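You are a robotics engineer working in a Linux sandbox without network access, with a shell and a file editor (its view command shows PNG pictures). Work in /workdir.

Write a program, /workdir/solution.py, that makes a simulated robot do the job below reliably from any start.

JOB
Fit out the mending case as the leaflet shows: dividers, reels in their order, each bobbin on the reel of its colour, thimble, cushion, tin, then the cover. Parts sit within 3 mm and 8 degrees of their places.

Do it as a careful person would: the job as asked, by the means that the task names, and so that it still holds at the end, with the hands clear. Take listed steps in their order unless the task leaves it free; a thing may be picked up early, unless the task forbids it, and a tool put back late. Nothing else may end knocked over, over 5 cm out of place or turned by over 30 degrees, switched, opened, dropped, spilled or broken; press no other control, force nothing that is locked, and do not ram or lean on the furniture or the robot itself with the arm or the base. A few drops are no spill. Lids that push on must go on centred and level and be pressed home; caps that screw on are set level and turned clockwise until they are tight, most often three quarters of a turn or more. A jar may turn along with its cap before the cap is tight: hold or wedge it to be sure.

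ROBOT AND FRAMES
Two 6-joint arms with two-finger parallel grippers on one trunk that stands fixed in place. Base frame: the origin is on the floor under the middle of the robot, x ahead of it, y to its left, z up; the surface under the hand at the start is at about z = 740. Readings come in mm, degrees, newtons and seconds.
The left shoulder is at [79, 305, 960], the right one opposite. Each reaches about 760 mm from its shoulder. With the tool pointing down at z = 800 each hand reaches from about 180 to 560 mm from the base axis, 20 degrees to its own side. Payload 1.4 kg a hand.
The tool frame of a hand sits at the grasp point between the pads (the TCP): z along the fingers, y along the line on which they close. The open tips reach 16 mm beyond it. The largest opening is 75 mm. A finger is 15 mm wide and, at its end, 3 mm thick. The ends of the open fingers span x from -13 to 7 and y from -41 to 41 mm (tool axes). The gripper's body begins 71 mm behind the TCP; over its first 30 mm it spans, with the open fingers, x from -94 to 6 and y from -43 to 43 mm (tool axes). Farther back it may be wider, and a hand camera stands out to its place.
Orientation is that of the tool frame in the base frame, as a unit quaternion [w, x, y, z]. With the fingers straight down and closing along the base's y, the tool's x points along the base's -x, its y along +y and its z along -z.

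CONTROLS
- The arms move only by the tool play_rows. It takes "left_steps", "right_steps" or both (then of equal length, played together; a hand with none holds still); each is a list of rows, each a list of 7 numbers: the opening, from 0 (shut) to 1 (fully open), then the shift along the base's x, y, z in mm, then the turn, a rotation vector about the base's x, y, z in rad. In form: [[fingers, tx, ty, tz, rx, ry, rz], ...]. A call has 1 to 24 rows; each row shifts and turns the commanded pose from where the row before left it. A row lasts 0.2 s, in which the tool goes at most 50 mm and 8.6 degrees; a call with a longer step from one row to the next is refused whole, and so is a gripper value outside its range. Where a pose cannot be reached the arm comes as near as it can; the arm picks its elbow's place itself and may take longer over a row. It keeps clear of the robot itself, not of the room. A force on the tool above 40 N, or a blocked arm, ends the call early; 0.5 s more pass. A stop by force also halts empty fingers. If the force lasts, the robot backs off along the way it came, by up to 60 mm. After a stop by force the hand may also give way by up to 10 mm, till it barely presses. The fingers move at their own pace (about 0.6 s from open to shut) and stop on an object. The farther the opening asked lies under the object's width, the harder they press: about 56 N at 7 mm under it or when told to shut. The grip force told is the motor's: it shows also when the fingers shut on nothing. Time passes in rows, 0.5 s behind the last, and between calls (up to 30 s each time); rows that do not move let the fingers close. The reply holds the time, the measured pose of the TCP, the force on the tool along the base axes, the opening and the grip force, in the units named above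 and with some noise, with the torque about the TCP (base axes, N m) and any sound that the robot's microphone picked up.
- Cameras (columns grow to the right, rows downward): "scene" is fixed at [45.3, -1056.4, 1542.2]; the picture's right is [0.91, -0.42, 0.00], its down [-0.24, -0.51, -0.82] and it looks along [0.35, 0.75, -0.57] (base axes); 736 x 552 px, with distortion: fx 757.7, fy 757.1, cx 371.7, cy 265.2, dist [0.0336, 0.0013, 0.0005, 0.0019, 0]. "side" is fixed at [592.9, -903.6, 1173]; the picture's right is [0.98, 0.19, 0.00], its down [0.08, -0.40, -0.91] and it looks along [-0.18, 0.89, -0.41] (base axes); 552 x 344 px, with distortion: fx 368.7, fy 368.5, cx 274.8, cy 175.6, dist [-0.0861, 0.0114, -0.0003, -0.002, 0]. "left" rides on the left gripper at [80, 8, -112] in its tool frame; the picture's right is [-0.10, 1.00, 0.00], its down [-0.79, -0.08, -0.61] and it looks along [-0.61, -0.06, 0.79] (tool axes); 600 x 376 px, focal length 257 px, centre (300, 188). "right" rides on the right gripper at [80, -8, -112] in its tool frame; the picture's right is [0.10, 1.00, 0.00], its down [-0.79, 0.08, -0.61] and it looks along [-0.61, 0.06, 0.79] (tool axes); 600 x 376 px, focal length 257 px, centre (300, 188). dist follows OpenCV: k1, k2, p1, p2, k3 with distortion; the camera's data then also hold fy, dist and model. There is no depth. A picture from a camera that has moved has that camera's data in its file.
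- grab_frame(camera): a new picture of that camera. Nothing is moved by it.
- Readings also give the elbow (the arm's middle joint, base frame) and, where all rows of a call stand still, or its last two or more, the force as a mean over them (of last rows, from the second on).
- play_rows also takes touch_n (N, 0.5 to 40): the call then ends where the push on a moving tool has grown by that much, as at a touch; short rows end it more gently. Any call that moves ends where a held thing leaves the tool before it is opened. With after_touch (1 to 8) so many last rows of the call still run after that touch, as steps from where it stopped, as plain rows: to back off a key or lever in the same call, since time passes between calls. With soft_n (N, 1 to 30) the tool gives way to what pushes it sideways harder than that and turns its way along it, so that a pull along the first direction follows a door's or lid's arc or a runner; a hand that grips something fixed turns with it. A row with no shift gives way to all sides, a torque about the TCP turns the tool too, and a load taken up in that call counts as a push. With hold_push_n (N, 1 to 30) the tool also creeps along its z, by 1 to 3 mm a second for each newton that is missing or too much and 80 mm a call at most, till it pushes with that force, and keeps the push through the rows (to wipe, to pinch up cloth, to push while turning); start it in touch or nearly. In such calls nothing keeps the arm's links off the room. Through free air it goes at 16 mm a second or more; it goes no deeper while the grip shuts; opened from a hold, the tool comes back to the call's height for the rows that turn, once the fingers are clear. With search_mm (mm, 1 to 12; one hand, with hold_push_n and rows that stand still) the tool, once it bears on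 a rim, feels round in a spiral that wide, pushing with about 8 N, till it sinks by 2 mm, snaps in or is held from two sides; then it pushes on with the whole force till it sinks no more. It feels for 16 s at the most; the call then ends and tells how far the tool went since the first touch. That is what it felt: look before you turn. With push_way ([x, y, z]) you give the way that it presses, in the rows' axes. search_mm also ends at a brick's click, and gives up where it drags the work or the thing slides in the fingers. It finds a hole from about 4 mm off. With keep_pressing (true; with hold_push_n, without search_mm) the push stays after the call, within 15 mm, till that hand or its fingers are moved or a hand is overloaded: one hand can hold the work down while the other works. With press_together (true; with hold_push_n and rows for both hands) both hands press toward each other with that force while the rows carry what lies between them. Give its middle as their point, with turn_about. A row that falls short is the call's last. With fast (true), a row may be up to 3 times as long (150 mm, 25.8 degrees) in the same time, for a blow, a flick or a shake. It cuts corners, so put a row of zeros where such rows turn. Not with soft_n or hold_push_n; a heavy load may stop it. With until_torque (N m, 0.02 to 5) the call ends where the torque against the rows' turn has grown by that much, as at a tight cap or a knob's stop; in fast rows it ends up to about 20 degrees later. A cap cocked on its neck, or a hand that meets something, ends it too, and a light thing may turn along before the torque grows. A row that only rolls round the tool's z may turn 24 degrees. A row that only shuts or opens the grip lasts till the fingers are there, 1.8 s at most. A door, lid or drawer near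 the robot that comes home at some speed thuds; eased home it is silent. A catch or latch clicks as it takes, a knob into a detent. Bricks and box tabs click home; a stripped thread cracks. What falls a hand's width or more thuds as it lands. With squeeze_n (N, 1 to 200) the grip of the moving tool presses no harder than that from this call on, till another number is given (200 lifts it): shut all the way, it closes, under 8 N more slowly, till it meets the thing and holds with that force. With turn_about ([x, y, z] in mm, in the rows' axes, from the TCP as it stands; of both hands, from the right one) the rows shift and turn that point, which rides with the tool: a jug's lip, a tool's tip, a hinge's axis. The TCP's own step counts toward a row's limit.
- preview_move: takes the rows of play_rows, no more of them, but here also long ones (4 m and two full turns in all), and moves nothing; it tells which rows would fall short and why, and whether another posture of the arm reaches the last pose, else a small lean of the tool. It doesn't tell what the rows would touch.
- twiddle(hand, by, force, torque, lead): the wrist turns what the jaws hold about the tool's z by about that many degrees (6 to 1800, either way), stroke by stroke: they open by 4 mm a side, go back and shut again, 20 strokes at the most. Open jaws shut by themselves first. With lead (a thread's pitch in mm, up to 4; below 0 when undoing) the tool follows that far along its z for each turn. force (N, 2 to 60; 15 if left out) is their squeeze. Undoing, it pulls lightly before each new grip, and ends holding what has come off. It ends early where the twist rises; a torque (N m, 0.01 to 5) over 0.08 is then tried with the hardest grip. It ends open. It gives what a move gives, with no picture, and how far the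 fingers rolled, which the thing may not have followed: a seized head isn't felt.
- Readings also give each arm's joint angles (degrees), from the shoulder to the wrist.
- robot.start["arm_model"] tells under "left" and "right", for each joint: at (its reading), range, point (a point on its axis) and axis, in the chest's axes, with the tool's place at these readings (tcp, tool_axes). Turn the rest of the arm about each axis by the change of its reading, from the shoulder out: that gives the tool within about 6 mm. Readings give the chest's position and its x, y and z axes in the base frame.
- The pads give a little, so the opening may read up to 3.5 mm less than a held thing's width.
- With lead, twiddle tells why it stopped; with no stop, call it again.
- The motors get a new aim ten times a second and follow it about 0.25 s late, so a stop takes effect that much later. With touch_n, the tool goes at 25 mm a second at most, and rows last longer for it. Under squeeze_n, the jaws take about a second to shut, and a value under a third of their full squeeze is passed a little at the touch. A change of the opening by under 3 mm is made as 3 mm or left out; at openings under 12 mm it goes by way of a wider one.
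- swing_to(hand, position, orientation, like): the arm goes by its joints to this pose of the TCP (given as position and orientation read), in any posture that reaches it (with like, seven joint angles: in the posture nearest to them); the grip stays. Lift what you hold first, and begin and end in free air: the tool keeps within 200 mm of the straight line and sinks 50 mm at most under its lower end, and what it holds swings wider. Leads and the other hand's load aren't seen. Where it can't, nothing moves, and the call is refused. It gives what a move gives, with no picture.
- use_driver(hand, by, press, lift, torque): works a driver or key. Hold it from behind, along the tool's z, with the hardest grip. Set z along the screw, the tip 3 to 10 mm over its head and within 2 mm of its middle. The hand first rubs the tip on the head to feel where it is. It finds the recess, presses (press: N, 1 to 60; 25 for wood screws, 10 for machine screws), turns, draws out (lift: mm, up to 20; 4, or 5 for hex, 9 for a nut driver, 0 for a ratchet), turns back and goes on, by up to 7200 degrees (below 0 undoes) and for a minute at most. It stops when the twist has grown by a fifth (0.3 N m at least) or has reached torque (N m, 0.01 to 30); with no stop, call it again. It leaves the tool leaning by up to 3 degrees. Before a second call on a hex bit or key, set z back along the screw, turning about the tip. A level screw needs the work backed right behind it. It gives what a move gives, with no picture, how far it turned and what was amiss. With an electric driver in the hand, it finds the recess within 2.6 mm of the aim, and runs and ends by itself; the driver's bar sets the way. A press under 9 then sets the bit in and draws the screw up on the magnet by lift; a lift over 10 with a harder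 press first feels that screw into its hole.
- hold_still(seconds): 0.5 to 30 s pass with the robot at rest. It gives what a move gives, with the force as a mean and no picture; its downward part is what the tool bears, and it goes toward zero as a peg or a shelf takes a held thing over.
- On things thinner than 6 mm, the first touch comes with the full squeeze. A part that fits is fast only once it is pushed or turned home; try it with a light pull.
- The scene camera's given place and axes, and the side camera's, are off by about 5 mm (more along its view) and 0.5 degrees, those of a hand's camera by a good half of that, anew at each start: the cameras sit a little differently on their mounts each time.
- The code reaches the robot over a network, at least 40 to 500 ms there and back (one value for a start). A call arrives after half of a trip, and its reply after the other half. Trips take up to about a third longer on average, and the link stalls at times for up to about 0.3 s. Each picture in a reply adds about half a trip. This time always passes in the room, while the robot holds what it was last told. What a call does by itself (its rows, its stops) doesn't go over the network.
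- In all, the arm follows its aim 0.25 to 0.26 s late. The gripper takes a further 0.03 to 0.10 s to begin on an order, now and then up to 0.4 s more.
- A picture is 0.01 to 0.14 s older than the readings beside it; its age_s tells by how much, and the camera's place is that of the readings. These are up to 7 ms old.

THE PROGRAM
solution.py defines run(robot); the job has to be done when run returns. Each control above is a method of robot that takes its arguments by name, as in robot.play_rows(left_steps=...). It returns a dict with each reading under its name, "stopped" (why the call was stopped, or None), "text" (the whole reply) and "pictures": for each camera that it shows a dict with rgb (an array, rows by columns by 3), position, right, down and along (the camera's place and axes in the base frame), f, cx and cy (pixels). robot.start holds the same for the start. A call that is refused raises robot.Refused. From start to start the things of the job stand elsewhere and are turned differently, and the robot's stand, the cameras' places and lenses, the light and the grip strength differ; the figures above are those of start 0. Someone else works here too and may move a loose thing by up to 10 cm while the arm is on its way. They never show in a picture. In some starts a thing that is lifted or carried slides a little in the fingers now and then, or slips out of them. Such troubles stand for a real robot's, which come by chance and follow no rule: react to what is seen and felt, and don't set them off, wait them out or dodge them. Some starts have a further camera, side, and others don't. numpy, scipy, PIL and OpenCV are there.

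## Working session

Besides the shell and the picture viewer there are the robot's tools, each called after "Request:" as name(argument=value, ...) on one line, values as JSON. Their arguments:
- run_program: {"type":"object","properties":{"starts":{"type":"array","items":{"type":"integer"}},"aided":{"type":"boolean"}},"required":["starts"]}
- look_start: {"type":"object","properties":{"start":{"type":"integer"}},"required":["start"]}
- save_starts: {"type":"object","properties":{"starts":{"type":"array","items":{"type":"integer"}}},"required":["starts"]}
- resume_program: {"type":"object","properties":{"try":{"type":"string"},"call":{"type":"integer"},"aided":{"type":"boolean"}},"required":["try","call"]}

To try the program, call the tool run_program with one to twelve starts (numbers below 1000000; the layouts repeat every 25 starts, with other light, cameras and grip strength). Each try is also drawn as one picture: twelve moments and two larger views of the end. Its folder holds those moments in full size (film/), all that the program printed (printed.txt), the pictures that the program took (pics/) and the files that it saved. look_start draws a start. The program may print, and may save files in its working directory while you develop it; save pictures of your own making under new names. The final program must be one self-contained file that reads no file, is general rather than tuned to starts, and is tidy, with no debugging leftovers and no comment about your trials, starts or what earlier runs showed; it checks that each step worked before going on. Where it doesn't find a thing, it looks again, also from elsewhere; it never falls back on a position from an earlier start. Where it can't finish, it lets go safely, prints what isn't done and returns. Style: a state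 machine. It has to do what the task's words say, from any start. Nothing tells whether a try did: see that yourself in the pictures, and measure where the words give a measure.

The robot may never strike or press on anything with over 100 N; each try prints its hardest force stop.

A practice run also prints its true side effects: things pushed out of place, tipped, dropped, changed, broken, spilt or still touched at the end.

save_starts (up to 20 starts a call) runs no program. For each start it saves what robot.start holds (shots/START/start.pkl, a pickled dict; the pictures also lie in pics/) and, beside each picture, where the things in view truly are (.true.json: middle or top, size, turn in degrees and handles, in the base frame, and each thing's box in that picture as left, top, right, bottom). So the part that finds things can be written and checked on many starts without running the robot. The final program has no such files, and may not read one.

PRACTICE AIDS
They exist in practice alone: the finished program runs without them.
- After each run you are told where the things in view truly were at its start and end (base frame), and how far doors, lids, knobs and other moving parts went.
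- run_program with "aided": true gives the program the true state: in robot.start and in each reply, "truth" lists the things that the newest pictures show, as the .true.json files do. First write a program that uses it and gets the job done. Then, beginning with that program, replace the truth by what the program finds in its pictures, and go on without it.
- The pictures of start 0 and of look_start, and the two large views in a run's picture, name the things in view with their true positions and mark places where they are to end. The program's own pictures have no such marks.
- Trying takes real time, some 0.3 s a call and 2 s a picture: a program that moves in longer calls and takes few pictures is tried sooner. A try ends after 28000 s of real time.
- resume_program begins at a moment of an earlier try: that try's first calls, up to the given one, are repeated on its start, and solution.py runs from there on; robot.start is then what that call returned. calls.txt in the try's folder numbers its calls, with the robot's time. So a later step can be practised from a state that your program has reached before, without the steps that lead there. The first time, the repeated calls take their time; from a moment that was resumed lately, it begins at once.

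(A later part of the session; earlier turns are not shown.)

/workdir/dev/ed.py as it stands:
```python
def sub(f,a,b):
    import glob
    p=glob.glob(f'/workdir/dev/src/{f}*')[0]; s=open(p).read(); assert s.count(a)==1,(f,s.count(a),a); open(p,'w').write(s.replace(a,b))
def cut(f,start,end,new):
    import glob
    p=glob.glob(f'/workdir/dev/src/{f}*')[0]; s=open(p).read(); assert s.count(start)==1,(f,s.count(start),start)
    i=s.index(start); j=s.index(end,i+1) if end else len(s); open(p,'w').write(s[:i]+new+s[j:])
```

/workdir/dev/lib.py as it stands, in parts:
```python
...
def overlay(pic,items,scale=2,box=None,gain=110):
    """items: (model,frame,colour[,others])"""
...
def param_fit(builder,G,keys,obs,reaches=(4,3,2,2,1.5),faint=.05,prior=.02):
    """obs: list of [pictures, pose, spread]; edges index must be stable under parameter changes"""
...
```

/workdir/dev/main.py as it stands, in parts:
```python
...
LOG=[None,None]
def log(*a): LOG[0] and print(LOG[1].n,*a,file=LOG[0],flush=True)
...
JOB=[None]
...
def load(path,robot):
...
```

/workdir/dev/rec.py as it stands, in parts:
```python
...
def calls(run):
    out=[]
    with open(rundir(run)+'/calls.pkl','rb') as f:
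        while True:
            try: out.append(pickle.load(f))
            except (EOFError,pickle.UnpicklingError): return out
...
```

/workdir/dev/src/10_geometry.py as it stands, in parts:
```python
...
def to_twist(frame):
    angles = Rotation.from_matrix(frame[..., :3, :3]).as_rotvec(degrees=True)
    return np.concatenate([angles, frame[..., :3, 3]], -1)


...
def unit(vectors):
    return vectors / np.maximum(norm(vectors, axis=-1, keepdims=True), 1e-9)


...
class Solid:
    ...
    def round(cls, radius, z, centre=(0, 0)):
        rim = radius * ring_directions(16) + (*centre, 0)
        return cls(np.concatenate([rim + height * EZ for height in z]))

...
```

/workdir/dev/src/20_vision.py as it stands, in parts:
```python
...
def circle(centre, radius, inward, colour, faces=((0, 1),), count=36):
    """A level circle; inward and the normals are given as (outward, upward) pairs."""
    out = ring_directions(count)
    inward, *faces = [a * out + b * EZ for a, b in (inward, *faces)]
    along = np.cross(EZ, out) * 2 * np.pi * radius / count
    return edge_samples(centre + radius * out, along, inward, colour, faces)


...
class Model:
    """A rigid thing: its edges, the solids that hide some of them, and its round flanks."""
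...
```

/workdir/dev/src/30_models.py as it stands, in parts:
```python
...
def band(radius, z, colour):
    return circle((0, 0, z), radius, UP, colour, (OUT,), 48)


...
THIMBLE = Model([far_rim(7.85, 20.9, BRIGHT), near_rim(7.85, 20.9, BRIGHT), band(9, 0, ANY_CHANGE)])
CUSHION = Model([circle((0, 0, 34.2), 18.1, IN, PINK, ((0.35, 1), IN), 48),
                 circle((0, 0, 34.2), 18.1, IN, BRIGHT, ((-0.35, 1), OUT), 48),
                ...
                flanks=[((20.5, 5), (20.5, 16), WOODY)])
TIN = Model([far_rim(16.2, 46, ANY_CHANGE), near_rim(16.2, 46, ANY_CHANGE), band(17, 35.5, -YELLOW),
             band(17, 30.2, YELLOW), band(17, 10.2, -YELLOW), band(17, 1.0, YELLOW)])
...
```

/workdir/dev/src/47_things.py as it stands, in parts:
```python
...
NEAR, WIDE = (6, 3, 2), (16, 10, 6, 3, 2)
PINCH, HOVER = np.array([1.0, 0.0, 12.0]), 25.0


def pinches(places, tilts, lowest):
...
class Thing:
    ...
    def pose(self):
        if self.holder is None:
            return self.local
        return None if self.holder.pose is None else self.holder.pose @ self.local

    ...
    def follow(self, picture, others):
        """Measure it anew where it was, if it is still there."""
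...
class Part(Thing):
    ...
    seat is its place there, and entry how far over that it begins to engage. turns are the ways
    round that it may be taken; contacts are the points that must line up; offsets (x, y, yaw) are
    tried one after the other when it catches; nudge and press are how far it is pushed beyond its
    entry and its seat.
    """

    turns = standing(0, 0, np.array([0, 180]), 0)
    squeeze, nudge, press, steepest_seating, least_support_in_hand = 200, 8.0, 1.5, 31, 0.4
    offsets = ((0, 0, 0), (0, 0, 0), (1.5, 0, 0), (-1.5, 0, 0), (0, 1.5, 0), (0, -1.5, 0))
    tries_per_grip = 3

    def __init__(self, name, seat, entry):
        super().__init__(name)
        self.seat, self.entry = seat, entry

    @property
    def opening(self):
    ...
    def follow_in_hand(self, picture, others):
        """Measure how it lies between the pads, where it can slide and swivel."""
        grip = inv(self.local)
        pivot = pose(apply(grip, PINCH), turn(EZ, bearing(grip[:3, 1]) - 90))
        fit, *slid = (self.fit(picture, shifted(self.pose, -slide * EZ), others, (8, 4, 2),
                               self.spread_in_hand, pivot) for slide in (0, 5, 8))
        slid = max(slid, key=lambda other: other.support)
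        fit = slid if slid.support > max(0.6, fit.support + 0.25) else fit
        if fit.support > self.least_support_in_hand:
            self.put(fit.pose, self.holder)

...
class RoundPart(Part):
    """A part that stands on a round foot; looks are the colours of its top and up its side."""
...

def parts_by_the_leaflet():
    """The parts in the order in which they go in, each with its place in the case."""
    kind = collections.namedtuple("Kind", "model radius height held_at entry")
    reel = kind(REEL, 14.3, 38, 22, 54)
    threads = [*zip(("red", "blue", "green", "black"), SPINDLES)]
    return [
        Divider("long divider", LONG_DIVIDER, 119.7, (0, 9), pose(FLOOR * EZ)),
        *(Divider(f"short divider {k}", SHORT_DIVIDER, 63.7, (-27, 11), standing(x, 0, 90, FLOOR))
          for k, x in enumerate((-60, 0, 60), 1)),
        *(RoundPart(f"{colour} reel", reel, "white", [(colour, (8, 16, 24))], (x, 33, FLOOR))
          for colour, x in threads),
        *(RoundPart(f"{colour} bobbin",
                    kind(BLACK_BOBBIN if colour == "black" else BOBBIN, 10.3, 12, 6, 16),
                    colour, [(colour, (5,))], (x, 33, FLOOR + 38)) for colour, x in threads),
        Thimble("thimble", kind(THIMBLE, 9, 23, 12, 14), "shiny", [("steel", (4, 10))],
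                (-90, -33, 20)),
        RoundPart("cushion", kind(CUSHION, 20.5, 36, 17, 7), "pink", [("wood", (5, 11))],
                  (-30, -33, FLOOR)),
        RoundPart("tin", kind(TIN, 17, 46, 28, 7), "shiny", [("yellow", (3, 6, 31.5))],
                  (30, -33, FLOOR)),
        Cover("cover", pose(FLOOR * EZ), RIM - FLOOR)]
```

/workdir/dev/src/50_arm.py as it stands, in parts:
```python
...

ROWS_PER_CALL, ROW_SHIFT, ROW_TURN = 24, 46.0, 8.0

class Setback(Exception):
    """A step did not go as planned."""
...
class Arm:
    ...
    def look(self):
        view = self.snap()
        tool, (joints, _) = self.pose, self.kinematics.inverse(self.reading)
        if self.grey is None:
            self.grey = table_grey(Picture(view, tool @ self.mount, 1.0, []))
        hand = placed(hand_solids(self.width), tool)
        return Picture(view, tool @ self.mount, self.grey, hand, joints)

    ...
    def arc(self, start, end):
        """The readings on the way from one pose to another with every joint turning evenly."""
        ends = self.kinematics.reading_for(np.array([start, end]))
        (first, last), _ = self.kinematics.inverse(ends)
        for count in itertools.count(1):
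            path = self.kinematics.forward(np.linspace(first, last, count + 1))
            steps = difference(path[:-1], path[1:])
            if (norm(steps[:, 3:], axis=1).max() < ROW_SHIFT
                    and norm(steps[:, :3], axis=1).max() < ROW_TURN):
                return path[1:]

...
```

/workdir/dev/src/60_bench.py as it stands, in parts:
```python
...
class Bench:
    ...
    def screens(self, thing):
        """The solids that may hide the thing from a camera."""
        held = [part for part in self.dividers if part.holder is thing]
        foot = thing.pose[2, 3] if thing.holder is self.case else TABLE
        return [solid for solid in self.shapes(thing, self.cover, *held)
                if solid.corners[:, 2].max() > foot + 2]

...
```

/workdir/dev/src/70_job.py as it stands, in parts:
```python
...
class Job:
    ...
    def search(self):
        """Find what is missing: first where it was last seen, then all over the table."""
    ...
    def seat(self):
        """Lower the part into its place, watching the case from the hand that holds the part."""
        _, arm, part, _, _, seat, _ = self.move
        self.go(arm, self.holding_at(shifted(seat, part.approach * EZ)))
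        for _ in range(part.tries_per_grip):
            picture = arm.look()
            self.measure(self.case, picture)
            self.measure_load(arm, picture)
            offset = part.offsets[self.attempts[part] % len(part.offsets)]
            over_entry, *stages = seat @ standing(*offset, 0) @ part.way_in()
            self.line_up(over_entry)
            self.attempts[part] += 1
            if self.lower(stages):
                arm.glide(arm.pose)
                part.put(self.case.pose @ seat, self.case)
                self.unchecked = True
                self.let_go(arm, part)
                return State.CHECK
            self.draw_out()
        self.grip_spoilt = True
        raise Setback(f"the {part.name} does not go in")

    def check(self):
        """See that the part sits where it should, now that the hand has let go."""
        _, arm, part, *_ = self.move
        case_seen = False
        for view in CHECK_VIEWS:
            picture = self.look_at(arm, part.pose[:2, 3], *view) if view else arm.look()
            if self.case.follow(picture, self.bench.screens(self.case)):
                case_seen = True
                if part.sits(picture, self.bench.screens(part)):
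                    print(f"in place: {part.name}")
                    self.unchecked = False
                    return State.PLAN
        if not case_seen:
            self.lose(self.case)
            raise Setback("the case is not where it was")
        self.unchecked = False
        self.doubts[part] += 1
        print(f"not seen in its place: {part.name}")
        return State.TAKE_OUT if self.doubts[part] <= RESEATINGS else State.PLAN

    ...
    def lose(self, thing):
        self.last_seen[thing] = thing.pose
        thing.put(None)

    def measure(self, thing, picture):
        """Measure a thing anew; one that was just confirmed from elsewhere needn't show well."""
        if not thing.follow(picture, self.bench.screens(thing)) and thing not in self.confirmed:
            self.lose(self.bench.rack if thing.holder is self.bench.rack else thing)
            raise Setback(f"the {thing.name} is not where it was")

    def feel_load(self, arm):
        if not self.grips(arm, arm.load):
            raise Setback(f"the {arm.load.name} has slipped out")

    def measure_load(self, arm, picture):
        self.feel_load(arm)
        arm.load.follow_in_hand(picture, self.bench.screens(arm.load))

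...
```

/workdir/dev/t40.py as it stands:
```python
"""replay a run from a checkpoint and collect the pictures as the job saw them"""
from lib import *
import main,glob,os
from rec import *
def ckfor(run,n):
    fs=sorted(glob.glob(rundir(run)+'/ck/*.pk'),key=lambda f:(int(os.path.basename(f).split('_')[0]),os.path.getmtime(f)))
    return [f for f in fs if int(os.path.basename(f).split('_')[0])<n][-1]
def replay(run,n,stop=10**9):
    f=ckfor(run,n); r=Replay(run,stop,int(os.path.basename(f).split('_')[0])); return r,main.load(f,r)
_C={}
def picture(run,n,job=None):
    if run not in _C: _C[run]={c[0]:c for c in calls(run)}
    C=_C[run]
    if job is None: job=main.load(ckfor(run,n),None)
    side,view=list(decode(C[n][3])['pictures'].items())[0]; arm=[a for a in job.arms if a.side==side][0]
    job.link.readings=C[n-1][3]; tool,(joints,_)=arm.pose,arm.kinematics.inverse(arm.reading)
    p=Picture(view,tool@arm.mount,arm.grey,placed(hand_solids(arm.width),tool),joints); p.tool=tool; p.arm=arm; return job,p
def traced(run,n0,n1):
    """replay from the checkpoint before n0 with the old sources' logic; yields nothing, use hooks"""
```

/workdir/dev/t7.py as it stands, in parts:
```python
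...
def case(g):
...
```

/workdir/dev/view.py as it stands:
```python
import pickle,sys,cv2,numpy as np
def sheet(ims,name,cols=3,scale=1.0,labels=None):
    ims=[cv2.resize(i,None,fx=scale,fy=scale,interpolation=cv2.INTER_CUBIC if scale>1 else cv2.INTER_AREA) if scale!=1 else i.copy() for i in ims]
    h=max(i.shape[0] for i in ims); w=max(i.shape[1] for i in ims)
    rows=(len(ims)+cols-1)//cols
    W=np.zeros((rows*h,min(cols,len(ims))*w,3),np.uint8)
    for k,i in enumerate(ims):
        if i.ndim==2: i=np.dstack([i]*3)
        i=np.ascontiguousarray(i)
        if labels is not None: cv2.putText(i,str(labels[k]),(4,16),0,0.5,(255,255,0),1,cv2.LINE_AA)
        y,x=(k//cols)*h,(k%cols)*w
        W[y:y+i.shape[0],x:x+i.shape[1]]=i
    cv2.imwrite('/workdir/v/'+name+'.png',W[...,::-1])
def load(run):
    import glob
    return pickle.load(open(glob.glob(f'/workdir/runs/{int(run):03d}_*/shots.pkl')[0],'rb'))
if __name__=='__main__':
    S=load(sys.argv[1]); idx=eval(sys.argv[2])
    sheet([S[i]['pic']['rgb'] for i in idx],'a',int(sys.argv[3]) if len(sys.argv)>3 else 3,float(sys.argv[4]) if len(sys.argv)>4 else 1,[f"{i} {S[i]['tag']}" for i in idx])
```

```bash
cd /workdir/dev; cat > t86.py <<'E'
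from t40 import *
ims=[];lab=[]
for run,n,ck in (('035_start90',726,'723_SEAT'),('035_start90',731,'723_SEAT'),('035_start90',734,'723_SEAT'),('035_start90',737,'723_SEAT'),('035_start90',796,'790_SEAT'),('035_start90',799,'790_SEAT')):
    job=main.load(f'/workdir/runs/{run}/ck/{ck}.pk',None)
    job,p=picture(run,n,job)
    part=job.move.part
    job.case.follow(p,job.bench.screens(job.case))
    items=[(part.model,part.pose,(0,255,0)),(job.case.model,job.case.pose,(0,255,255),job.bench.screens(job.case))]
    ims.append(overlay(p,items,4,(235,55,365,185),150)); lab.append(n)
sheet(ims,'a',3,1,lab)
E
python t86.py; sed -n 1,39p src/30_models.py
```

```text
# ---------------------------------------------------------------- the things, in mm

UP, OUT, IN, DOWN = (0, 1), (1, 0), (-1, 0), (0, -1)


def around_middle(half_x, half_y):
    return (-half_x, half_x), (-half_y, half_y)


# The case: x along its length, y toward the spindles, z up from the table.
FLOOR, RIM, SPINDLE_TOP, SPINDLES = 8.0, 32.0, 62.0, (-90, -30, 30, 90)
CASE = Model(
    [rectangle(*around_middle(120, 64), RIM, OUT, BRIGHT, (UP, IN)),
     rectangle(*around_middle(124.5, 68.3), RIM, IN, LIT_WOOD, (UP, (-1, 0.3))),
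     rectangle(*around_middle(130.6, 74.6), 7.7, IN, WOODY, (UP, IN)),
     rectangle(*around_middle(130.8, 74.7), 2.0, UP, WOODY, (OUT,)),
     rectangle((70.2, 109.9), (-55.1, -11.2), 10.4, IN, CRIMSON, (UP, IN), 3),
     *(circle((x, -33.1, 14.7), radius, inward, BRIGHT, (UP, (-inward[0], 0.3)))
       for x, radius, inward in ((-30, 24.65, IN), (-30, 22.4, OUT),
                                 (30, 21.15, IN), (30, 18.9, OUT)))],
    [*(Solid.box(x, y, (0, RIM - 1)) for x, y in (
        ((-125, 125), (-69, -64.5)), ((-125, 125), (64.5, 69)),
        ((-125, -120.5), (-69, 69)), ((120.5, 125), (-69, 69)))),
     Solid.box(*around_middle(129.5, 73.5), (0, FLOOR - 1)),
     *(Solid.round(2.5, (FLOOR, SPINDLE_TOP), (x, 33)) for x in SPINDLES)])

# A divider: x along its length, z up from its lower edge. The rack's origin is under the long one.
DIVIDER_HEIGHT, RACK_PLATE, RACK_PITCH = 24.0, 6.0, 40.0


def divider(half_length, notches):
    """Its short edges count several times, as they alone tell where it lies lengthwise."""
    ends = np.sort([-half_length, half_length, *np.add.outer(notches, (-3.7, 3.7)).ravel()])
    edges = []
    for first, last in ends.reshape(-1, 2):
        for side, end in ((-1, first), (1, last)):
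            y, z = 2.25 * side, DIVIDER_HEIGHT
            edges.append(line((first, y, z), (last, y, z), -side * EY, BRIGHT, step=3))
            edges += 4 * [line((end, -1.5, z), (end, 1.5, z), -side * EX, BRIGHT, step=1.5)]
```

View /workdir/v/a.png

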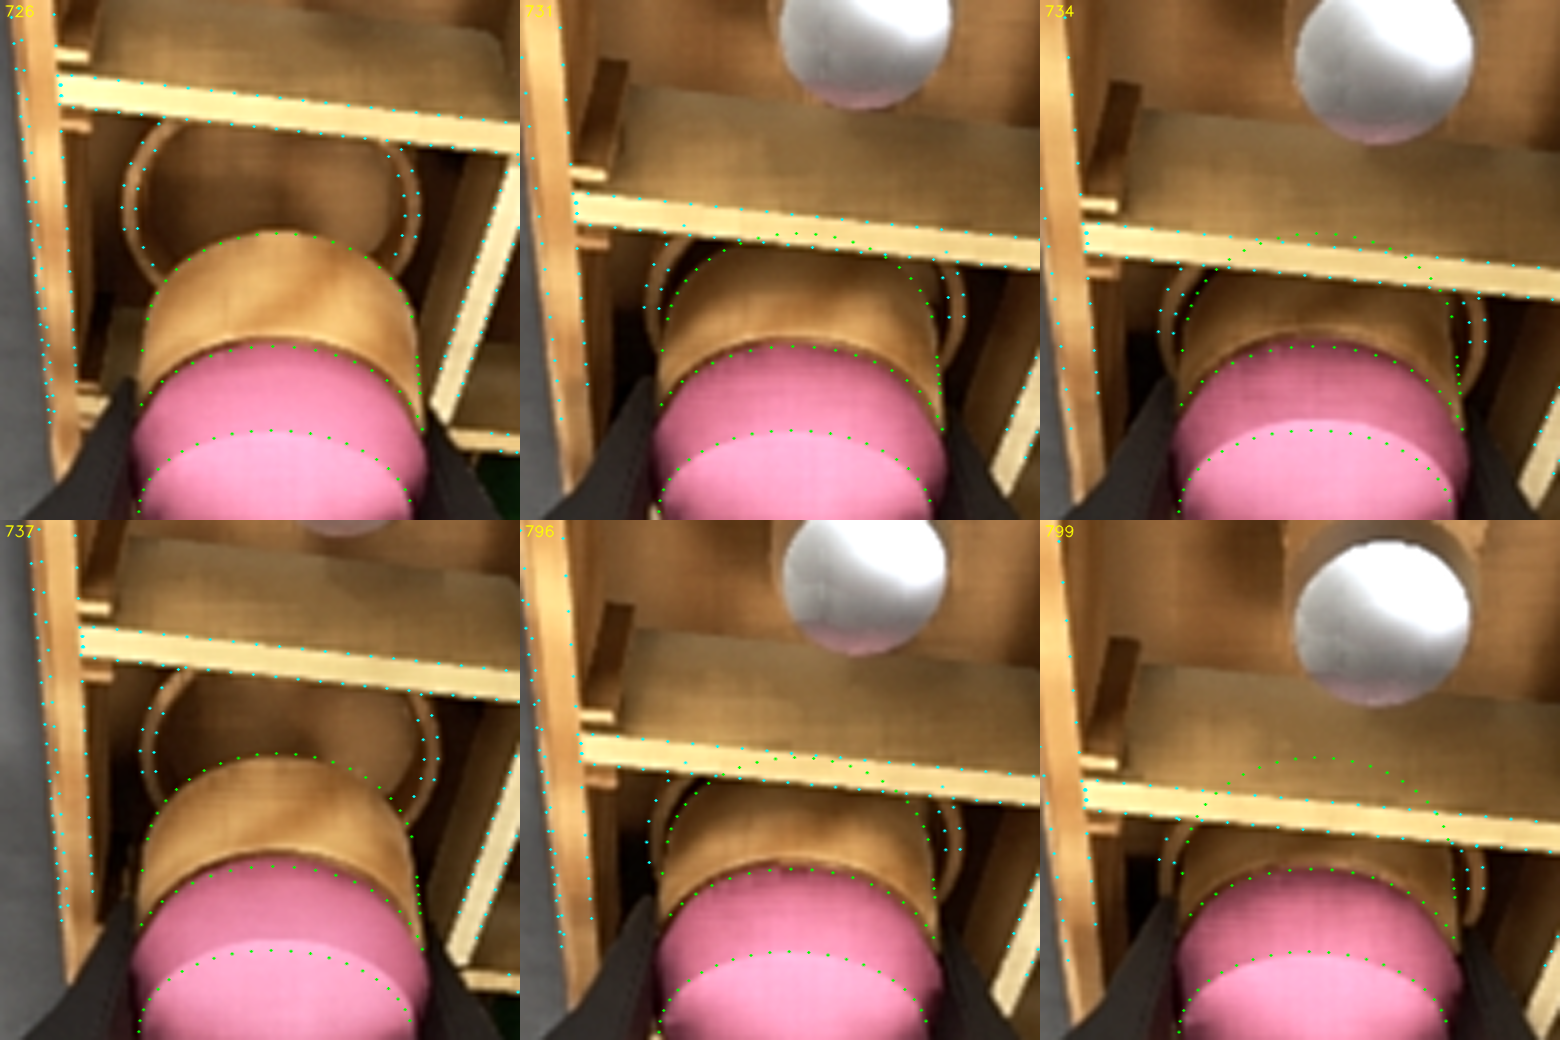

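```bash
cd /workdir; grep -h -E "PRINT" runs/0{2[3-9],3[0-5]}_start*/log.txt | grep -v "in place" | sed -E 's/^[0-9]+ PRINT //; s/(red|blue|green|black) //; s/ [123]//' | sort | uniq -c | sort -rn | head -40; grep -l -i -E "slipped|leaves|left the" runs/*/log.txt runs/*/printed.txt 2>/dev/null; grep -H -E "is not where it was|has been moved" runs/0{26,34,35}_start*/log.txt | sed -E 's/runs.0//; s/.log.txt//; s/_start/s/; s/PRINT //; s/ is not where it was//' | tr '\n' ';'
```

```text
     32 the case is fitted out
     14 PICK: the bobbin is not where it was
     12 PLAN: no way was found to move the bobbin
     10 PLAN: there is no headway with the long divider
     10 PICK: the reel is not where it was
     10 PICK: the fingers missed the short divider
      9 SEAT: the thimble does not go in
      6 PLAN: no way was found to move the cover
      5 SET_DOWN: the cover is not where it was
      5 PULL_CASE: the case is not where it was
      5 PICK: the cushion is not where it was
      4 PICK: the cover is not where it was
      3 SEAT: the cushion does not go in
      2 SEAT: the short divider does not go in
      2 SEAT: the long divider does not go in
      2 PICK: the fingers missed the bobbin
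      1 SET_DOWN: the left hand has no free way
      1 SET_DOWN: the cushion is not where it was
      1 SET_DOWN: the bobbin is not where it was
      1 SEAT: the reel does not go in
      1 SEAT: the cover does not go in
      1 SEAT: the case is not where it was
      1 SEAT: the bobbin does not go in
      1 PICK: the tin is not where it was
      1 PICK: the left hand does not reach that far
      1 PICK: the cover has been moved
runs/022_start19/log.txt
runs/022_start19/printed.txt
26s26:452 PICK: the blue bobbin;26s26:658 PICK: the cover;26s27:404 PICK: the blue reel;26s28:354 PICK: the black reel;26s28:490 PICK: the green bobbin;26s29:380 PICK: the red reel;26s29:707 PICK: the black bobbin;26s29:791 PICK: the cushion;26s29:887 PICK: the cover;26s30:214 PULL_CASE: the case;26s31:301 PICK: the red reel;26s31:780 SET_DOWN: the cover;26s33:602 PICK: the black bobbin;26s33:688 PICK: the cushion;34s37:266 PULL_CASE: the case;34s37:597 PICK: the black reel;34s37:919 SET_DOWN: the cover;34s40:570 PICK: the green bobbin;34s40:617 PICK: the black bobbin;34s40:639 PICK: the black bobbin;34s40:650 PICK: the black bobbin;34s40:673 PICK: the black bobbin;34s42:395 PICK: the red reel;34s42:692 PICK: the cushion;34s45:131 PICK: the black reel;34s45:717 SET_DOWN: the cover;34s46:645 PICK: the cushion;34s46:678 SET_DOWN: the cushion;34s46:723 PICK: the tin;34s48:372 PICK: the blue reel;34s54:355 PICK: the red reel;34s54:528 PICK: the red bobbin;34s54:542 PICK: the red bobbin;34s54:759 PICK: the cushion;34s54:852 PICK: the cover;35s55:242 PULL_CASE: the case;35s57:464 PICK: the red bobbin;35s65:130 PULL_CASE: the case;35s65:553 PICK: the green bobbin;35s67:229 PULL_CASE: the case;35s79:431 SEAT: the case;35s79:485 PICK: the red reel;35s79:943 PICK: the cover;35s90:585 PICK: the green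 bobbin;35s98:630 SET_DOWN: the green bobbin;
```

```bash
cd /workdir; grep -n -i -B14 -A22 -E "slipped|leaves|left the" runs/022_start19/log.txt | sed -E 's/ +/ /g; s/^[0-9]+[-:]//' | cut -c1-170 | head -70
```

```text
302 fit long divider 3 0.77 117 [ 0. -0. 0. -0.9 0.1 1. ]
305 hold long divider [ 0. -0. -0.2 1. 0.3 0.8] F [0.4 0.5 0.8] w 3.2
309 fit long divider 3 0.02 1 [ 0. 0. 0. -0. -0.1 0. ]
309 STATE SEAT t=368 cpu=43
312 fit case 3 0.90 258 [-0.4 0.1 -0.1 1.4 -1.2 0.4]
312 fit long divider 3 0.03 2 [ 0. 0. 0.1 -0. -0.7 0.1]
315 fit case 3 0.92 247 [-0.3 -0. 0.1 0. 0.2 0.3]
315 sight 0.2 [-0.1 -0.2 -0. -0.1 -0.1 1.1] F [-2.9 1.1 0.8] w 3.2
316 lower False [-0.1 2. 0.1 -1.3 -0.4 26.3] F [-1. -0.1 4.3]
317 PRINT SEAT: the long divider does not go in
317 STATE RECOVER t=377 cpu=44
318 STATE PLAN t=378 cpu=44
318 STATE PICK long divider left tilt 15 cost 49 from [490. 37.] yaw 30 to [580. 240.] yaw 15 seat False t=378 cpu=45
318 STATE SET_DOWN t=378 cpu=45
319 PRINT SET_DOWN: the left hand was stopped: stopped in row 8 (left hand): the held thing left the tool; the commanded pose is now the measured one
319 STATE RECOVER t=383 cpu=45
321 STATE PLAN t=385 cpu=45
321 STATE SEARCH t=385 cpu=45
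327 found long divider [583.1 249.2 739.3] 16.0
327 STATE PLAN t=392 cpu=46
327 STATE PICK long divider left tilt 15 cost 12 from [583. 249.] yaw 16 to [0. 0.] yaw 0 seat True t=392 cpu=46
331 fit long divider 3 0.92 126 [ 0. -0. -0.1 -2.6 -1.6 -0.3]
334 fit long divider 3 0.89 136 [ 0. -0.1 -0.1 -0.6 -0.3 -0.2]
336 hold long divider [-0. 0. 0. 0.1 0.3 0.3] F [ 2.2 0. -0.1] w 3.4
340 fit long divider 3 0.02 1 [ 0. 0. 0. -0. -0.3 0. ]
340 STATE SEAT t=405 cpu=46
343 fit case 3 0.90 258 [-0.3 0. 0. 0.2 0.1 0.5]
343 fit long divider 3 0.05 3 [ 0. 0. 0.2 -0. -0.7 0.2]
347 fit case 3 0.91 241 [-0.4 0. -0.1 -0.6 -0.1 0.4]
347 sight 0.9 [ 0.4 -0. 0.1 0.8 -0.3 -0.1] F [-2. 1.1 -0.1] w 3.4
348 lower False [ 0.5 2. 0.2 -1.3 -0.3 25.8] F [-0.9 -0.4 4.2]
349 PRINT SEAT: the long divider does not go in
349 STATE RECOVER t=415 cpu=46
350 STATE PLAN t=416 cpu=46
350 STATE PICK long divider left tilt 15 cost 52 from [489. 35.] yaw 30 to [580. 240.] yaw 15 seat False t=416 cpu=47
350 STATE SET_DOWN t=416 cpu=47
353 fit long divider 3 0.02 1 [ 0. 0. 0. -0. -0.3 0. ]
```

```bash
cd /workdir/dev; cat > t87.py <<'E'
import glob,re,numpy as np,collections
for d in sorted(glob.glob('/workdir/runs/03[45]_start*')+glob.glob('/workdir/runs/026_start*')):
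    groups=collections.defaultdict(list)
    for l in open(d+'/log.txt'):
        m=re.match(r'(\d+)\s+fit (.*) (\d) ([\d.]+) (\d+) \[(.*)\]',l)
        if m: groups[int(m[1]),m[2],m[3]].append(float(m[4]))
    out=[(n,name,s) for (n,name,k),s in groups.items() if len(s)==3 and name not in('case','rack') and max(s[1:])>max(0.6,s[0]+0.25)]
    if out: print(d.split('/')[-1],out)
E
python t87.py | cut -c1-300; grep -l -i -E "thud|left the tool" ../runs/*/calls.txt | head; tail -3 ../runs/035_start65/calls.txt | cut -c1-200
```

```text
026_start32 [(187, 'long divider', [0.57, 0.78, 0.83])]
034_start37 [(310, 'long divider', [0.54, 0.84, 0.74])]
034_start48 [(395, 'blue reel', [0.2, 0.63, 0.64])]
034_start54 [(375, 'red reel', [0.52, 0.84, 0.26]), (562, 'red bobbin', [0.07, 0.83, 0.88])]
793 915.0 s grab_frame
794 919.4 s play_rows
795 920.3 s play_rows
```

```bash
cd /workdir/dev; cat > t88.py <<'E'
import glob,re,numpy as np,collections
res=collections.defaultdict(list)
for d in sorted(glob.glob('/workdir/runs/03[45]_start*')):
    low=None
    for l in open(d+'/log.txt'):
        m=re.search(r'lower True \[(.*?)\]',l)
        if m: low=np.array(m[1].split(),float)
        m=re.match(r'(\d+)\s+fit (.*) (\d) ([\d.]+) (\d+) \[(.*)\]',l)
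        if m and m[2]!='case': last=(m[2],np.array(m[6].split(),float),float(m[4]))
        if 'in place' in l:
            k=re.sub(r' \d','',last[0]); k=k if 'divider' in k else k.split()[-1]
            res[k].append(np.r_[low[3:],last[1][3:],last[2]])
np.set_printoptions(precision=1,suppress=True,linewidth=200)
for k,v in res.items():
    v=np.array(v); print(k,len(v),'believed',v[:,:3].mean(0),v[:,:3].std(0),'seen',v[:,3:6].mean(0),v[:,3:6].std(0),'diff sd',(v[:,3:5]-v[:,:2]).std(0))
print(np.array(res['cushion']))
E
python t88.py
```

```text
long divider 23 believed [ 0.1  0.1 -0.5] [0.6 0.2 1.2] seen [ 0.2 -0.   0.2] [0.1 0.1 0.1] diff sd [0.6 0.2]
short divider 69 believed [-0.5  0.1 -0. ] [0.7 0.3 0.7] seen [0. 0. 0.] [0.  0.  0.2] diff sd [0.7 0.3]
reel 92 believed [-0.3 -0.1  0.7] [0.6 0.3 0.5] seen [-0.1 -0.1  0.8] [0.3 0.4 0.2] diff sd [0.6 0.2]
bobbin 89 believed [ 0.  -0.1  0.1] [0.7 0.3 0.7] seen [ 0.1 -0.1  0.3] [0.3 0.4 0.3] diff sd [0.7 0.2]
thimble 21 believed [-0.1 -0.1  0.5] [0.4 0.4 0.6] seen [ 0.1 -0.2  0.4] [0.2 0.4 0.2] diff sd [0.5 0.2]
cushion 21 believed [-0.6 -0.2  1. ] [0.4 0.4 0.7] seen [ 0.5 -0.   0.8] [0.3 0.3 0.3] diff sd [0.5 0.2]
tin 21 believed [ 0.2 -0.   0.1] [0.4 0.5 0.6] seen [ 0.2 -0.1 -0.2] [0.4 0.3 0.3] diff sd [0.5 0.3]
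cover 21 believed [ 0.4  0.9 -0.8] [1.3 2.  0.9] seen [-0.1 -0.1 -0.3] [0.2 0.3 0.3] diff sd [1.3 2.1]
[[-0.2  0.4  1.4  0.5  0.5  1.1  0.8]
 [-0.3 -0.2  1.6  0.8 -0.   1.   0.8]
 [-0.7 -0.4  1.1  0.5 -0.1  0.6  0.8]
 [-1.2 -0.2  1.7  0.5  0.2  0.9  0.8]
 [-0.4 -0.2 -0.6  0.1 -0.5  0.5  0.8]
 [-1.  -0.8  1.1  0.3 -0.5  0.6  0.8]
 [ 0.1 -0.1  1.1  0.7  0.2  0.8  0.7]
 [-0.3 -0.3  1.1  0.6 -0.1  0.9  0.7]
 [-0.1  0.3 -0.6 -0.4  0.4  0.1  0.8]
 [-0.9 -0.3  1.1  0.2 -0.4  0.6  0.8]
 [-1.3  0.   1.5  0.6 -0.1  1.   0.7]
 [-1.3  0.3 -0.5  0.3  0.6  0.9  0.7]
 [-0.4 -0.6  1.1  0.5 -0.2  0.9  0.7]
 [-0.4  0.2  1.7  0.8  0.2  1.3  0.7]
 [-0.9  0.2  1.2  0.5  0.1  0.3  0.8]
 [-0.5  0.   1.5  0.5  0.3  1.   0.8]
 [-0.7 -0.   1.6  0.6 -0.2  1.2  0.8]
 [-0.2  0.   1.5  0.8  0.2  0.8  0.8]
 [-0.  -0.2  0.7  0.3 -0.   0.6  0.7]
 [-0.7 -0.7  1.3  0.5 -0.6  0.8  0.8]
 [-0.8 -1.   1.3  0.3 -0.4  0.7  0.7]]
```

```bash
cd /workdir/dev; sed -n 23,70p lib.py; grep -l param_fit t*.py; python - <<'E'
import json,glob
f=glob.glob('/workdir/shots/0/*scene.true.json')+glob.glob('/workdir/shots/0/pics/*scene*.true.json')
T=json.load(open(f[0])); T=T if isinstance(T,list) else list(T.values())[0]
print([t for t in T if 'cushion' in str(t)])
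E
```

```text
def param_fit(builder,G,keys,obs,reaches=(4,3,2,2,1.5),faint=.05,prior=.02):
    """obs: list of [pictures, pose, spread]; edges index must be stable under parameter changes"""
    G=dict(G); G0=dict(G)
    for reach in reaches:
        m=builder(G); data=[]
        for o in obs:
            o.append(o[1]) if len(o)==3 else None
            o[1]=Fit(o[0][0],m,o[1],o[2],(reach,)).pose
            d=[]
            for p in o[0]:
                eye=apply(inv(o[1]),p.eye); e=m.edges_seen_from(eye); e=e[p.shows(apply(o[1],e[:,0]))]
                if not len(e): continue
                u,n,s,_=find_edges(p,e,o[1],reach); k=s>faint/2
                dP=[]
                for key in keys:
                    g=dict(G); g[key]+=.01; m2=builder(g); m2.solids=[]; e2=m2.edges_seen_from(eye)
                    j=np.argmin(norm(e[:,None,0]-e2[None,:,0],axis=2)+norm(e[:,None,2]-e2[None,:,2],axis=2),1); x=(e2[j,0]-e[:,0])/.01; x[norm(x,axis=1)>5]=0; dP.append(x[k])
                d.append((p,e[k,0],u[k],n[k],np.minimum(1,s[k]/3/faint),np.array(dP)))
            data.append(d)
        def f(v):
            r=[(np.array([G[k]-G0[k] for k in keys])+v[:len(keys)])*prior]
            for i,(o,d) in enumerate(zip(obs,data)):
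                T=o[1]@from_twist(v[len(keys)+6*i:][:6]); r.append(.3*to_twist(inv(o[3])@T)/o[2])
                for p,P,u,n,w,dP in d: r.append(((p.project(apply(T,P+np.tensordot(v[:len(keys)],dP,1)))-u)*n).sum(1)*w)
            return np.concatenate(r)
        s=least_squares(f,np.zeros(len(keys)+6*len(obs)),loss='cauchy',f_scale=max(.4,reach/5),x_scale='jac',max_nfev=12)
        for k,x in zip(keys,s.x): G[k]+=x
        for i,o in enumerate(obs): o[1]=o[1]@from_twist(s.x[len(keys)+6*i:][:6])
    print('median',np.median(np.abs(s.fun)).round(3),{k:round(float(G[k]),2) for k in keys})
    return G
t10.py
t20.py
t24.py
t4.py
t69.py
t7.py
t8.py
t9.pyTraceback (most recent call last):
  File "<stdin>", line 4, in <module>
TypeError: 'float' object is not iterable
```

```bash
cd /workdir/dev; cat > t89.py <<'E'
from t40 import *
import t40,re
obs=[];kinds=[]
for d in sorted(glob.glob('/workdir/runs/03[45]_start*')):
    run=os.path.basename(d); L=open(d+'/log.txt').read().split('\n')
    seats=[int(l.split()[0]) for i,l in enumerate(L) if 'STATE SEAT' in l and 'fit cushion' in L[i-1]]
    if not seats: continue
    n=seats[0]; job=main.load(f'{d}/ck/{n}_SEAT.pk',None); part=job.move.part
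    job,p=picture(run,n,job); obs.append([[p],part.pose,np.array((0.3,0.3,0.01,3,3,3))]); kinds.append('hand')
    pk=[int(l.split()[0]) for l in L if 'fit cushion' in l and int(l.split()[0])<n]
    job=main.load(ckfor(run,pk[-1]),None); part=job.move.part
    for m in sorted(set(pk))[-2:]:
        job,p=picture(run,m,job)
        if part.pose is not None and part.follow(p,()): obs.append([[p],part.pose,np.array((0.2,0.2,0.01,3,3,1.5))]); kinds.append('table')
    t40._C.clear()
pickle.dump((obs,kinds),open('cu89.pk','wb')); print(len(obs))
E
python t89.py; cat > t90.py <<'E'
from lib import *
obs,kinds=pickle.load(open('cu89.pk','rb'))
def B(G): return Model([circle((0,0,G['zt']),G['rt'],IN,PINK,((0.35,1),IN),48),circle((0,0,G['zn']),G['rn'],IN,BRIGHT,((-0.35,1),OUT),48),band(G['rb'],G['zb'],PINK),band(G['rf'],0,WOODY)],flanks=[((20.5,5),(20.5,16),WOODY)])
G=dict(zt=34.2,rt=18.1,zn=34.2,rn=18.1,rb=20.5,zb=22.3,rf=20.4)
before=[o[1] for o in obs]
G=param_fit(B,G,list(G),obs[::2]+obs[1::6],reaches=(3,2,2,1.5))
obs,kinds=pickle.load(open('cu89.pk','rb'))
for name,m in (('old',CUSHION),('new',B(G))):
  for kind in ('hand','table'):
    r=[]
    for o,k in zip(obs,kinds):
        if k==kind:
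            f=Fit(o[0][0],m,o[1],(0.3,0.3,0.01,3,3,3),(6,3,2)); fw=unit((o[1][:3,3]-o[0][0].eye)*(1,1,0)); dd=f.pose[:3,3]-o[1][:3,3]; r.append((f.support,dd@fw,dd[2]))
    print(name,kind,np.mean(r,0),np.std(r,0))
E
python t90.py
```

```text
63
median 0.106 {'zt': 34.63, 'rt': 18.14, 'zn': 34.85, 'rn': 18.04, 'rb': 18.76, 'zb': 20.72, 'rf': 20.31}
old hand [ 0.63 -0.16  0.27] [0.14 0.41 0.34]
old table [ 0.85 -0.33  0.41] [0.04 0.34 0.45]
new hand [ 0.76 -0.23 -0.11] [0.1  0.5  0.42]
new table [ 0.96 -0.53  0.1 ] [0.02 0.38 0.5 ]
```

```bash
cd /workdir/dev; cat > t90.py <<'E'
from lib import *
obs,kinds=pickle.load(open('cu89.pk','rb'))
m=Model([circle((0,0,34.7),18.1,IN,PINK,((0.35,1),IN),48),circle((0,0,34.7),18.1,IN,BRIGHT,((-0.35,1),OUT),48),band(18.8,20.7,PINK),band(20.3,0,WOODY)],flanks=[((20.5,5),(20.5,16),WOODY)])
ims=[]
for sp in (0.3,1,3,6):
    r=[]
    for o,k in zip(obs,kinds):
        if k=='hand':
            f=Fit(o[0][0],m,o[1],(0.3,sp,0.01,2,1,1.5),(8,4,2),(),pose((0,0,17))); r.append((f.support,*to_twist(inv(o[1])@f.pose)[[1,3,4,5]]))
            if sp==3 and len(ims)<6: ims.append(overlay(o[0][0],[(m,f.pose,(0,255,0))],3,(235,100,365,230),130))
    print(sp,np.mean(r,0),np.std(r,0))
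sheet(ims,'a',3,1)
E
python t90.py
```

```text
0.3 [ 0.74  0.   -0.23 -0.02 -0.1 ] [0.11 0.03 0.38 0.04 0.31]
1 [ 0.75  0.02 -0.24 -0.02 -0.1 ] [0.11 0.16 0.39 0.04 0.31]
3 [ 0.75  0.01 -0.23 -0.01 -0.11] [0.11 0.27 0.38 0.04 0.3 ]
6 [ 0.75  0.03 -0.23 -0.01 -0.11] [0.11 0.3  0.38 0.04 0.3 ]
```

View /workdir/v/a.png

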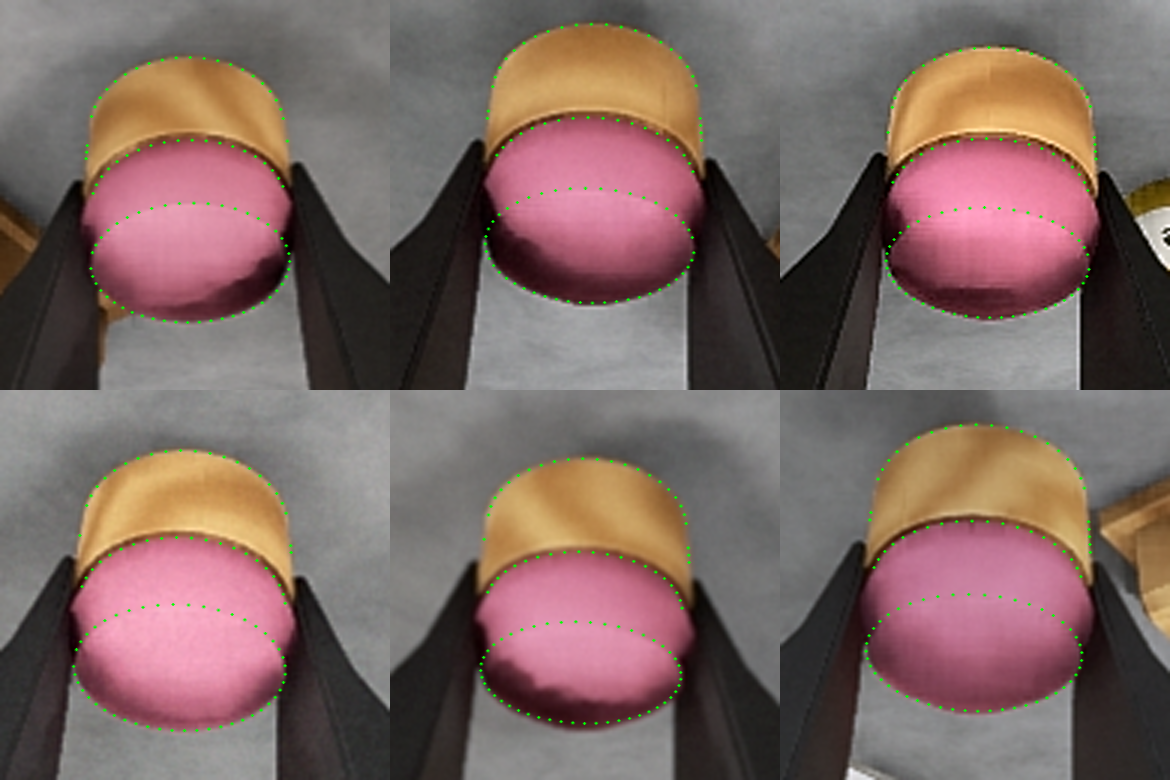

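```bash
cd /workdir/dev; python - <<'E'
from ed import *
cut('30','CUSHION = Model(','TIN = Model(','''CUSHION = Model([circle((0, 0, 34.7), 18.1, IN, PINK, ((0.35, 1), IN), 48),
                 circle((0, 0, 34.7), 18.1, IN, BRIGHT, ((-0.35, 1), OUT), 48),
                 band(18.8, 20.7, PINK), band(20.3, 0, WOODY)],
                flanks=[((20.5, 5), (20.5, 16), WOODY)])
''')
sub('47','offsets = ((0, 0, 0), (0, 0, 0), (1.5, 0, 0), (-1.5, 0, 0), (0, 1.5, 0), (0, -1.5, 0))','offsets = ((0, 0, 0), (0, 0, 0), (-1.5, 0, 0), (1.5, 0, 0), (0, 1.5, 0), (0, -1.5, 0))')
cut('47','        fit, *slid = (self.fit(','        slid = max(','''        guesses = self.pose @ pose(SLIDES_IN_HAND @ pivot[:3, :3].T)
        fit, *slid = (self.fit(picture, guess, others, (8, 4, 2), self.spread_in_hand, pivot)
                      for guess in guesses)
''')
sub('47','PINCH, HOVER = np.array([1.0, 0.0, 12.0]), 25.0\n','PINCH, HOVER = np.array([1.0, 0.0, 12.0]), 25.0\nSLIDES_IN_HAND = np.array([(0, 0, 0), (0, 0, -5), (0, 0, -8), (4, 0, 0), (-4, 0, 0)])\n')
sub('47','''def parts_by_the_leaflet():''','''class Cushion(RoundPart):
    """It is wide enough to show how far it has swivelled in the pads."""

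    spread_in_hand = (0.3, 4, 0.01, 2, 1, 1.5)


def parts_by_the_leaflet():''')
sub('47','''        RoundPart("cushion", kind(CUSHION, 20.5, 36, 17, 7), "pink", [("wood", (5, 11))],
                  (-30, -33, FLOOR)),''','''        Cushion("cushion", kind(CUSHION, 20.5, 36, 17, 7), "pink", [("wood", (5, 11))],
                (-30, -33, FLOOR)),''')
# gentler joints
sub('50','ROWS_PER_CALL, ROW_SHIFT, ROW_TURN = 24, 46.0, 8.0','ROWS_PER_CALL, ROW_SHIFT, ROW_TURN, ROW_BEND = 24, 46.0, 8.0, 6.0')
sub('50','        for count in itertools.count(1):\n','        for count in itertools.count(int(abs(last[2] - first[2]) / ROW_BEND) + 1):\n')
# second look
cut('70','    def measure(self, thing, picture):','    def feel_load','''    def measure(self, arm, thing):
        """Measure a thing anew, and return the picture that showed it.

        One that was just confirmed from elsewhere needn't show well.
        """
        for _ in range(2):
            picture = arm.look()
            if thing.follow(picture, self.bench.screens(thing)) or thing in self.confirmed:
                return picture
        self.lose(self.bench.rack if thing.holder is self.bench.rack else thing)
        raise Setback(f"the {thing.name} is not where it was")

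''')
import re,glob
p=glob.glob('/workdir/dev/src/70*')[0]; s=open(p).read()
s=re.sub(r'self\.measure\(([\w.]+), arm\.look\(\)\)',r'self.measure(arm, \1)',s)
s=s.replace('''            picture = arm.look()
            self.measure(self.case, picture)
            self.measure_load(arm, picture)
''','''            self.measure_load(arm, self.measure(arm, self.case))
''')
open(p,'w').write(s)
E
grep -n "self.measure(" src/70_job.py; cat > t91.py <<'E'
from t40 import *
main.LOG[:]=[__import__('sys').stdout,type('R',(),{'n':0})]
for run,n,ck in (('035_start79',428,'428_SEAT'),('035_start79',442,'438_SEAT'),('035_start90',737,'723_SEAT'),('034_start38',738,None),('035_start90',637,None),('034_start35',774,None)):
    job=main.load(f'/workdir/runs/{run}/ck/{ck}.pk' if ck else ckfor(run,n+1),None); main.JOB[0]=job
    job,p=picture(run,n,job); part=job.move.part
    if part.name=='cushion': part.__class__=Cushion
    b=part.pose; part.follow_in_hand(p,job.bench.screens(part)); print(run,n,part.name,to_twist(inv(b)@part.pose).round(1))
E
python t91.py
```

```text
133:            self.measure(arm, self.case)
137:        self.measure(arm, self.case)
161:        self.measure(arm, part)
169:            self.measure_load(arm, self.measure(arm, self.case))
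208:        self.measure(arm, self.case)
330:            self.measure(arm, thing)
355:        self.measure(arm, self.case)
0    fit red reel 3 0.14 10 [-0.   0.1  0.  -0.5 -0.6 -0.7]
0    fit red reel 3 0.10 8 [-0.   0.  -0.  -0.2  0.  -0.2]
0    fit red reel 3 0.02 2 [-0.  -0.   0.   0.2 -0.1 -0. ]
0    fit red reel 3 0.62 41 [ 0.  -0.1  0.   2.5 -0.3  2.3]
0    fit red reel 3 0.10 8 [-0.  -0.   0.   0.3 -0.2  0.4]
035_start79 428 red reel [ 0.  -0.1  0.   6.5 -0.3  2.3]
0    fit red reel 3 0.17 12 [-0.   0.   0.  -0.5 -0.6 -0.7]
0    fit red reel 3 0.18 14 [-0.  -0.   0.  -0.3 -0.5 -0.2]
0    fit red reel 3 0.09 7 [-0.   0.   0.  -0.1 -0.6 -0. ]
0    fit red reel 3 0.59 40 [ 0.   0.   0.   1.6 -0.   2.5]
0    fit red reel 3 0.15 12 [ 0.  -0.1  0.  -0.1 -0.1  0.5]
035_start79 442 red reel [ 0. -0. -0.  0.  0.  0.]
0    fit cushion 3 0.91 85 [-0.1 -3.8 -0.   1.2  0.1 -0. ]
0    fit cushion 3 0.52 47 [-0.  -0.6  0.   2.3  0.4  1.2]
0    fit cushion 3 0.12 11 [-0.  -0.1  0.   0.2 -0.2  0.1]
0    fit cushion 3 0.83 73 [-0.1 -3.9 -0.  -2.2  0.2 -0.6]
0    fit cushion 3 0.74 69 [-0.1 -2.8  0.   3.9  0.1  0.5]
035_start90 737 cushion [-0.1 -3.8 -0.   1.2  0.1 -0. ]
0    fit cushion 3 0.91 80 [-0.  -3.4  0.   1.  -0.   0. ]
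0    fit cushion 3 0.54 49 [-0.  -0.4 -0.   2.3  0.2  1.2]
0    fit cushion 3 0.11 11 [ 0.  -0.3  0.   1.  -0.  -0. ]
0    fit cushion 3 0.95 84 [-0.  -3.3 -0.  -2.7  0.  -0.4]
0    fit cushion 3 0.89 80 [-0.  -3.3 -0.   4.5 -0.   0.4]
034_start38 738 cushion [-0.  -3.4  0.   1.  -0.   0. ]
0    fit black bobbin 3 0.00 0 [ 0.  0. -0. -0.  0. -0.]
0    fit black bobbin 3 0.00 0 [ 0.  0. -0. -0.  0. -0.]
0    fit black bobbin 3 0.00 0 [-0. -0. -0. -0.  0. -0.]
0    fit black bobbin 3 0.00 0 [ 0.  0. -0. -0.  0. -0.]
0    fit black bobbin 3 0.00 0 [ 0.  0. -0. -0.  0. -0.]
035_start90 637 black bobbin [ 0.  0.  0.  0. -0.  0.]
0    fit cover 5 0.28 39 [ 0.2 -0.1  0.5  0.5  0.4  0.8]
0    fit cover 5 0.00 0 [-0.  0. -0. -0. -0. -0.]
0    fit cover 5 0.01 2 [-0.   0.   0.  -0.  -0.  -0.1]
0    fit cover 5 0.33 46 [ 0.1 -0.1  0.9  0.3  0.2  0.7]
0    fit cover 5 0.22 30 [ 0.1 -0.2  0.3  0.5  0.4  0.7]
034_start35 774 cover [ 0.  0. -0.  0.  0.  0.]
```

```bash
cd /workdir/dev; cat > t82.py <<'E'
from t40 import *
C={c[0]:c for c in calls('037_start79')}
for n in sorted(C)[1:]:
    c=C[n]; r=c[3]
    if c[1]=='grab_frame':
        side,v=list(r['pictures'].items())[0]; print('   pic',n,np.round(v['position'],1),v.get('age_s'))
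    elif n<455: print(n,c[1],r['time'],r['left_position'],r['left_joint angles'][3],r['left_elbow'],r['left_ft_force'])
E
python t82.py | head -42
```

```text
429 play_rows 465.0 [606.6, 11.2, 854.8] 32.8 [294.0, 177.0, 1060.8] [3.8, -1.8, -0.1]
430 play_rows 466.6 [502.2, 128.9, 872.1] 100.1 [193.1, 252.0, 1195.1] [3.2, -1.8, -0.5]
431 hold_still 467.6 [503.0, 128.2, 873.1] 100.1 [191.9, 252.1, 1195.1] [4.2, -1.4, -1.5]
   pic 432 [398.3 206.1 917.7] 0.039
433 hold_still 469.1 [501.6, 128.8, 871.7] 100.4 [191.9, 252.1, 1195.1] [3.5, -1.2, -1.2]
   pic 434 [397.2 206.5 916.6] 0.02
435 play_rows 471.1 [608.3, 11.6, 861.7] 34.8 [291.0, 178.9, 1068.1] [-7.4, 3.8, -0.9]
436 hold_still 472.1 [606.4, 12.1, 858.5] 34.9 [291.9, 178.9, 1067.0] [-7.1, 3.0, -0.8]
   pic 437 [499.7  86.9 903. ] 0.02
438 hold_still 473.5 [607.1, 11.6, 860.1] 34.6 [291.9, 178.9, 1067.0] [-6.7, 3.5, -0.4]
   pic 439 [500.4  86.8 904.1] 0.031
440 play_rows 475.6 [499.6, 127.1, 876.5] 100.6 [188.0, 251.8, 1197.0] [3.3, -0.9, -0.2]
441 hold_still 476.6 [500.4, 126.9, 877.0] 100.5 [188.9, 251.9, 1197.1] [2.8, -1.5, 0.3]
   pic 442 [395.5 204.4 921.2] 0.034
443 hold_still 478.1 [498.9, 127.6, 875.0] 100.8 [188.9, 251.9, 1197.1] [3.1, -0.5, -0.2]
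   pic 444 [394.  205.  919.9] 0.018
445 play_rows 480.3 [611.0, 9.6, 861.3] 30.1 [295.0, 177.0, 1057.9] [-6.8, 3.9, -1.1]
446 hold_still 481.4 [609.6, 10.1, 858.4] 30.1 [295.1, 177.0, 1057.2] [-6.1, 3.9, 0.0]
   pic 447 [502.4  85.3 903. ] 0.038
448 hold_still 482.9 [609.8, 10.1, 859.7] 29.9 [295.1, 177.0, 1057.2] [-5.8, 3.0, 0.0]
   pic 449 [503.1  85.  904.1] 0.018
450 play_rows 485.4 [501.4, 126.3, 875.2] 99.9 [191.0, 252.1, 1195.0] [3.9, -2.2, 0.4]
451 hold_still 486.5 [502.3, 126.4, 875.7] 99.9 [191.0, 252.1, 1195.0] [2.5, -1.6, -0.1]
   pic 452 [397.5 204.2 920.2] 0.031
453 hold_still 487.9 [500.7, 127.1, 874.1] 100.2 [191.0, 252.1, 1195.0] [2.9, -0.8, 0.6]
   pic 454 [396.6 204.8 919.1] 0.031
   pic 457 [501.   85.  900.7] 0.047
   pic 459 [501.8  84.6 901.8] 0.028
   pic 462 [397.4 203.6 915.7] 0.033
   pic 464 [397.3 203.7 915.7] 0.026
   pic 467 [500.8  86.2 902.2] 0.021
   pic 469 [501.1  86.  902.5] 0.025
```

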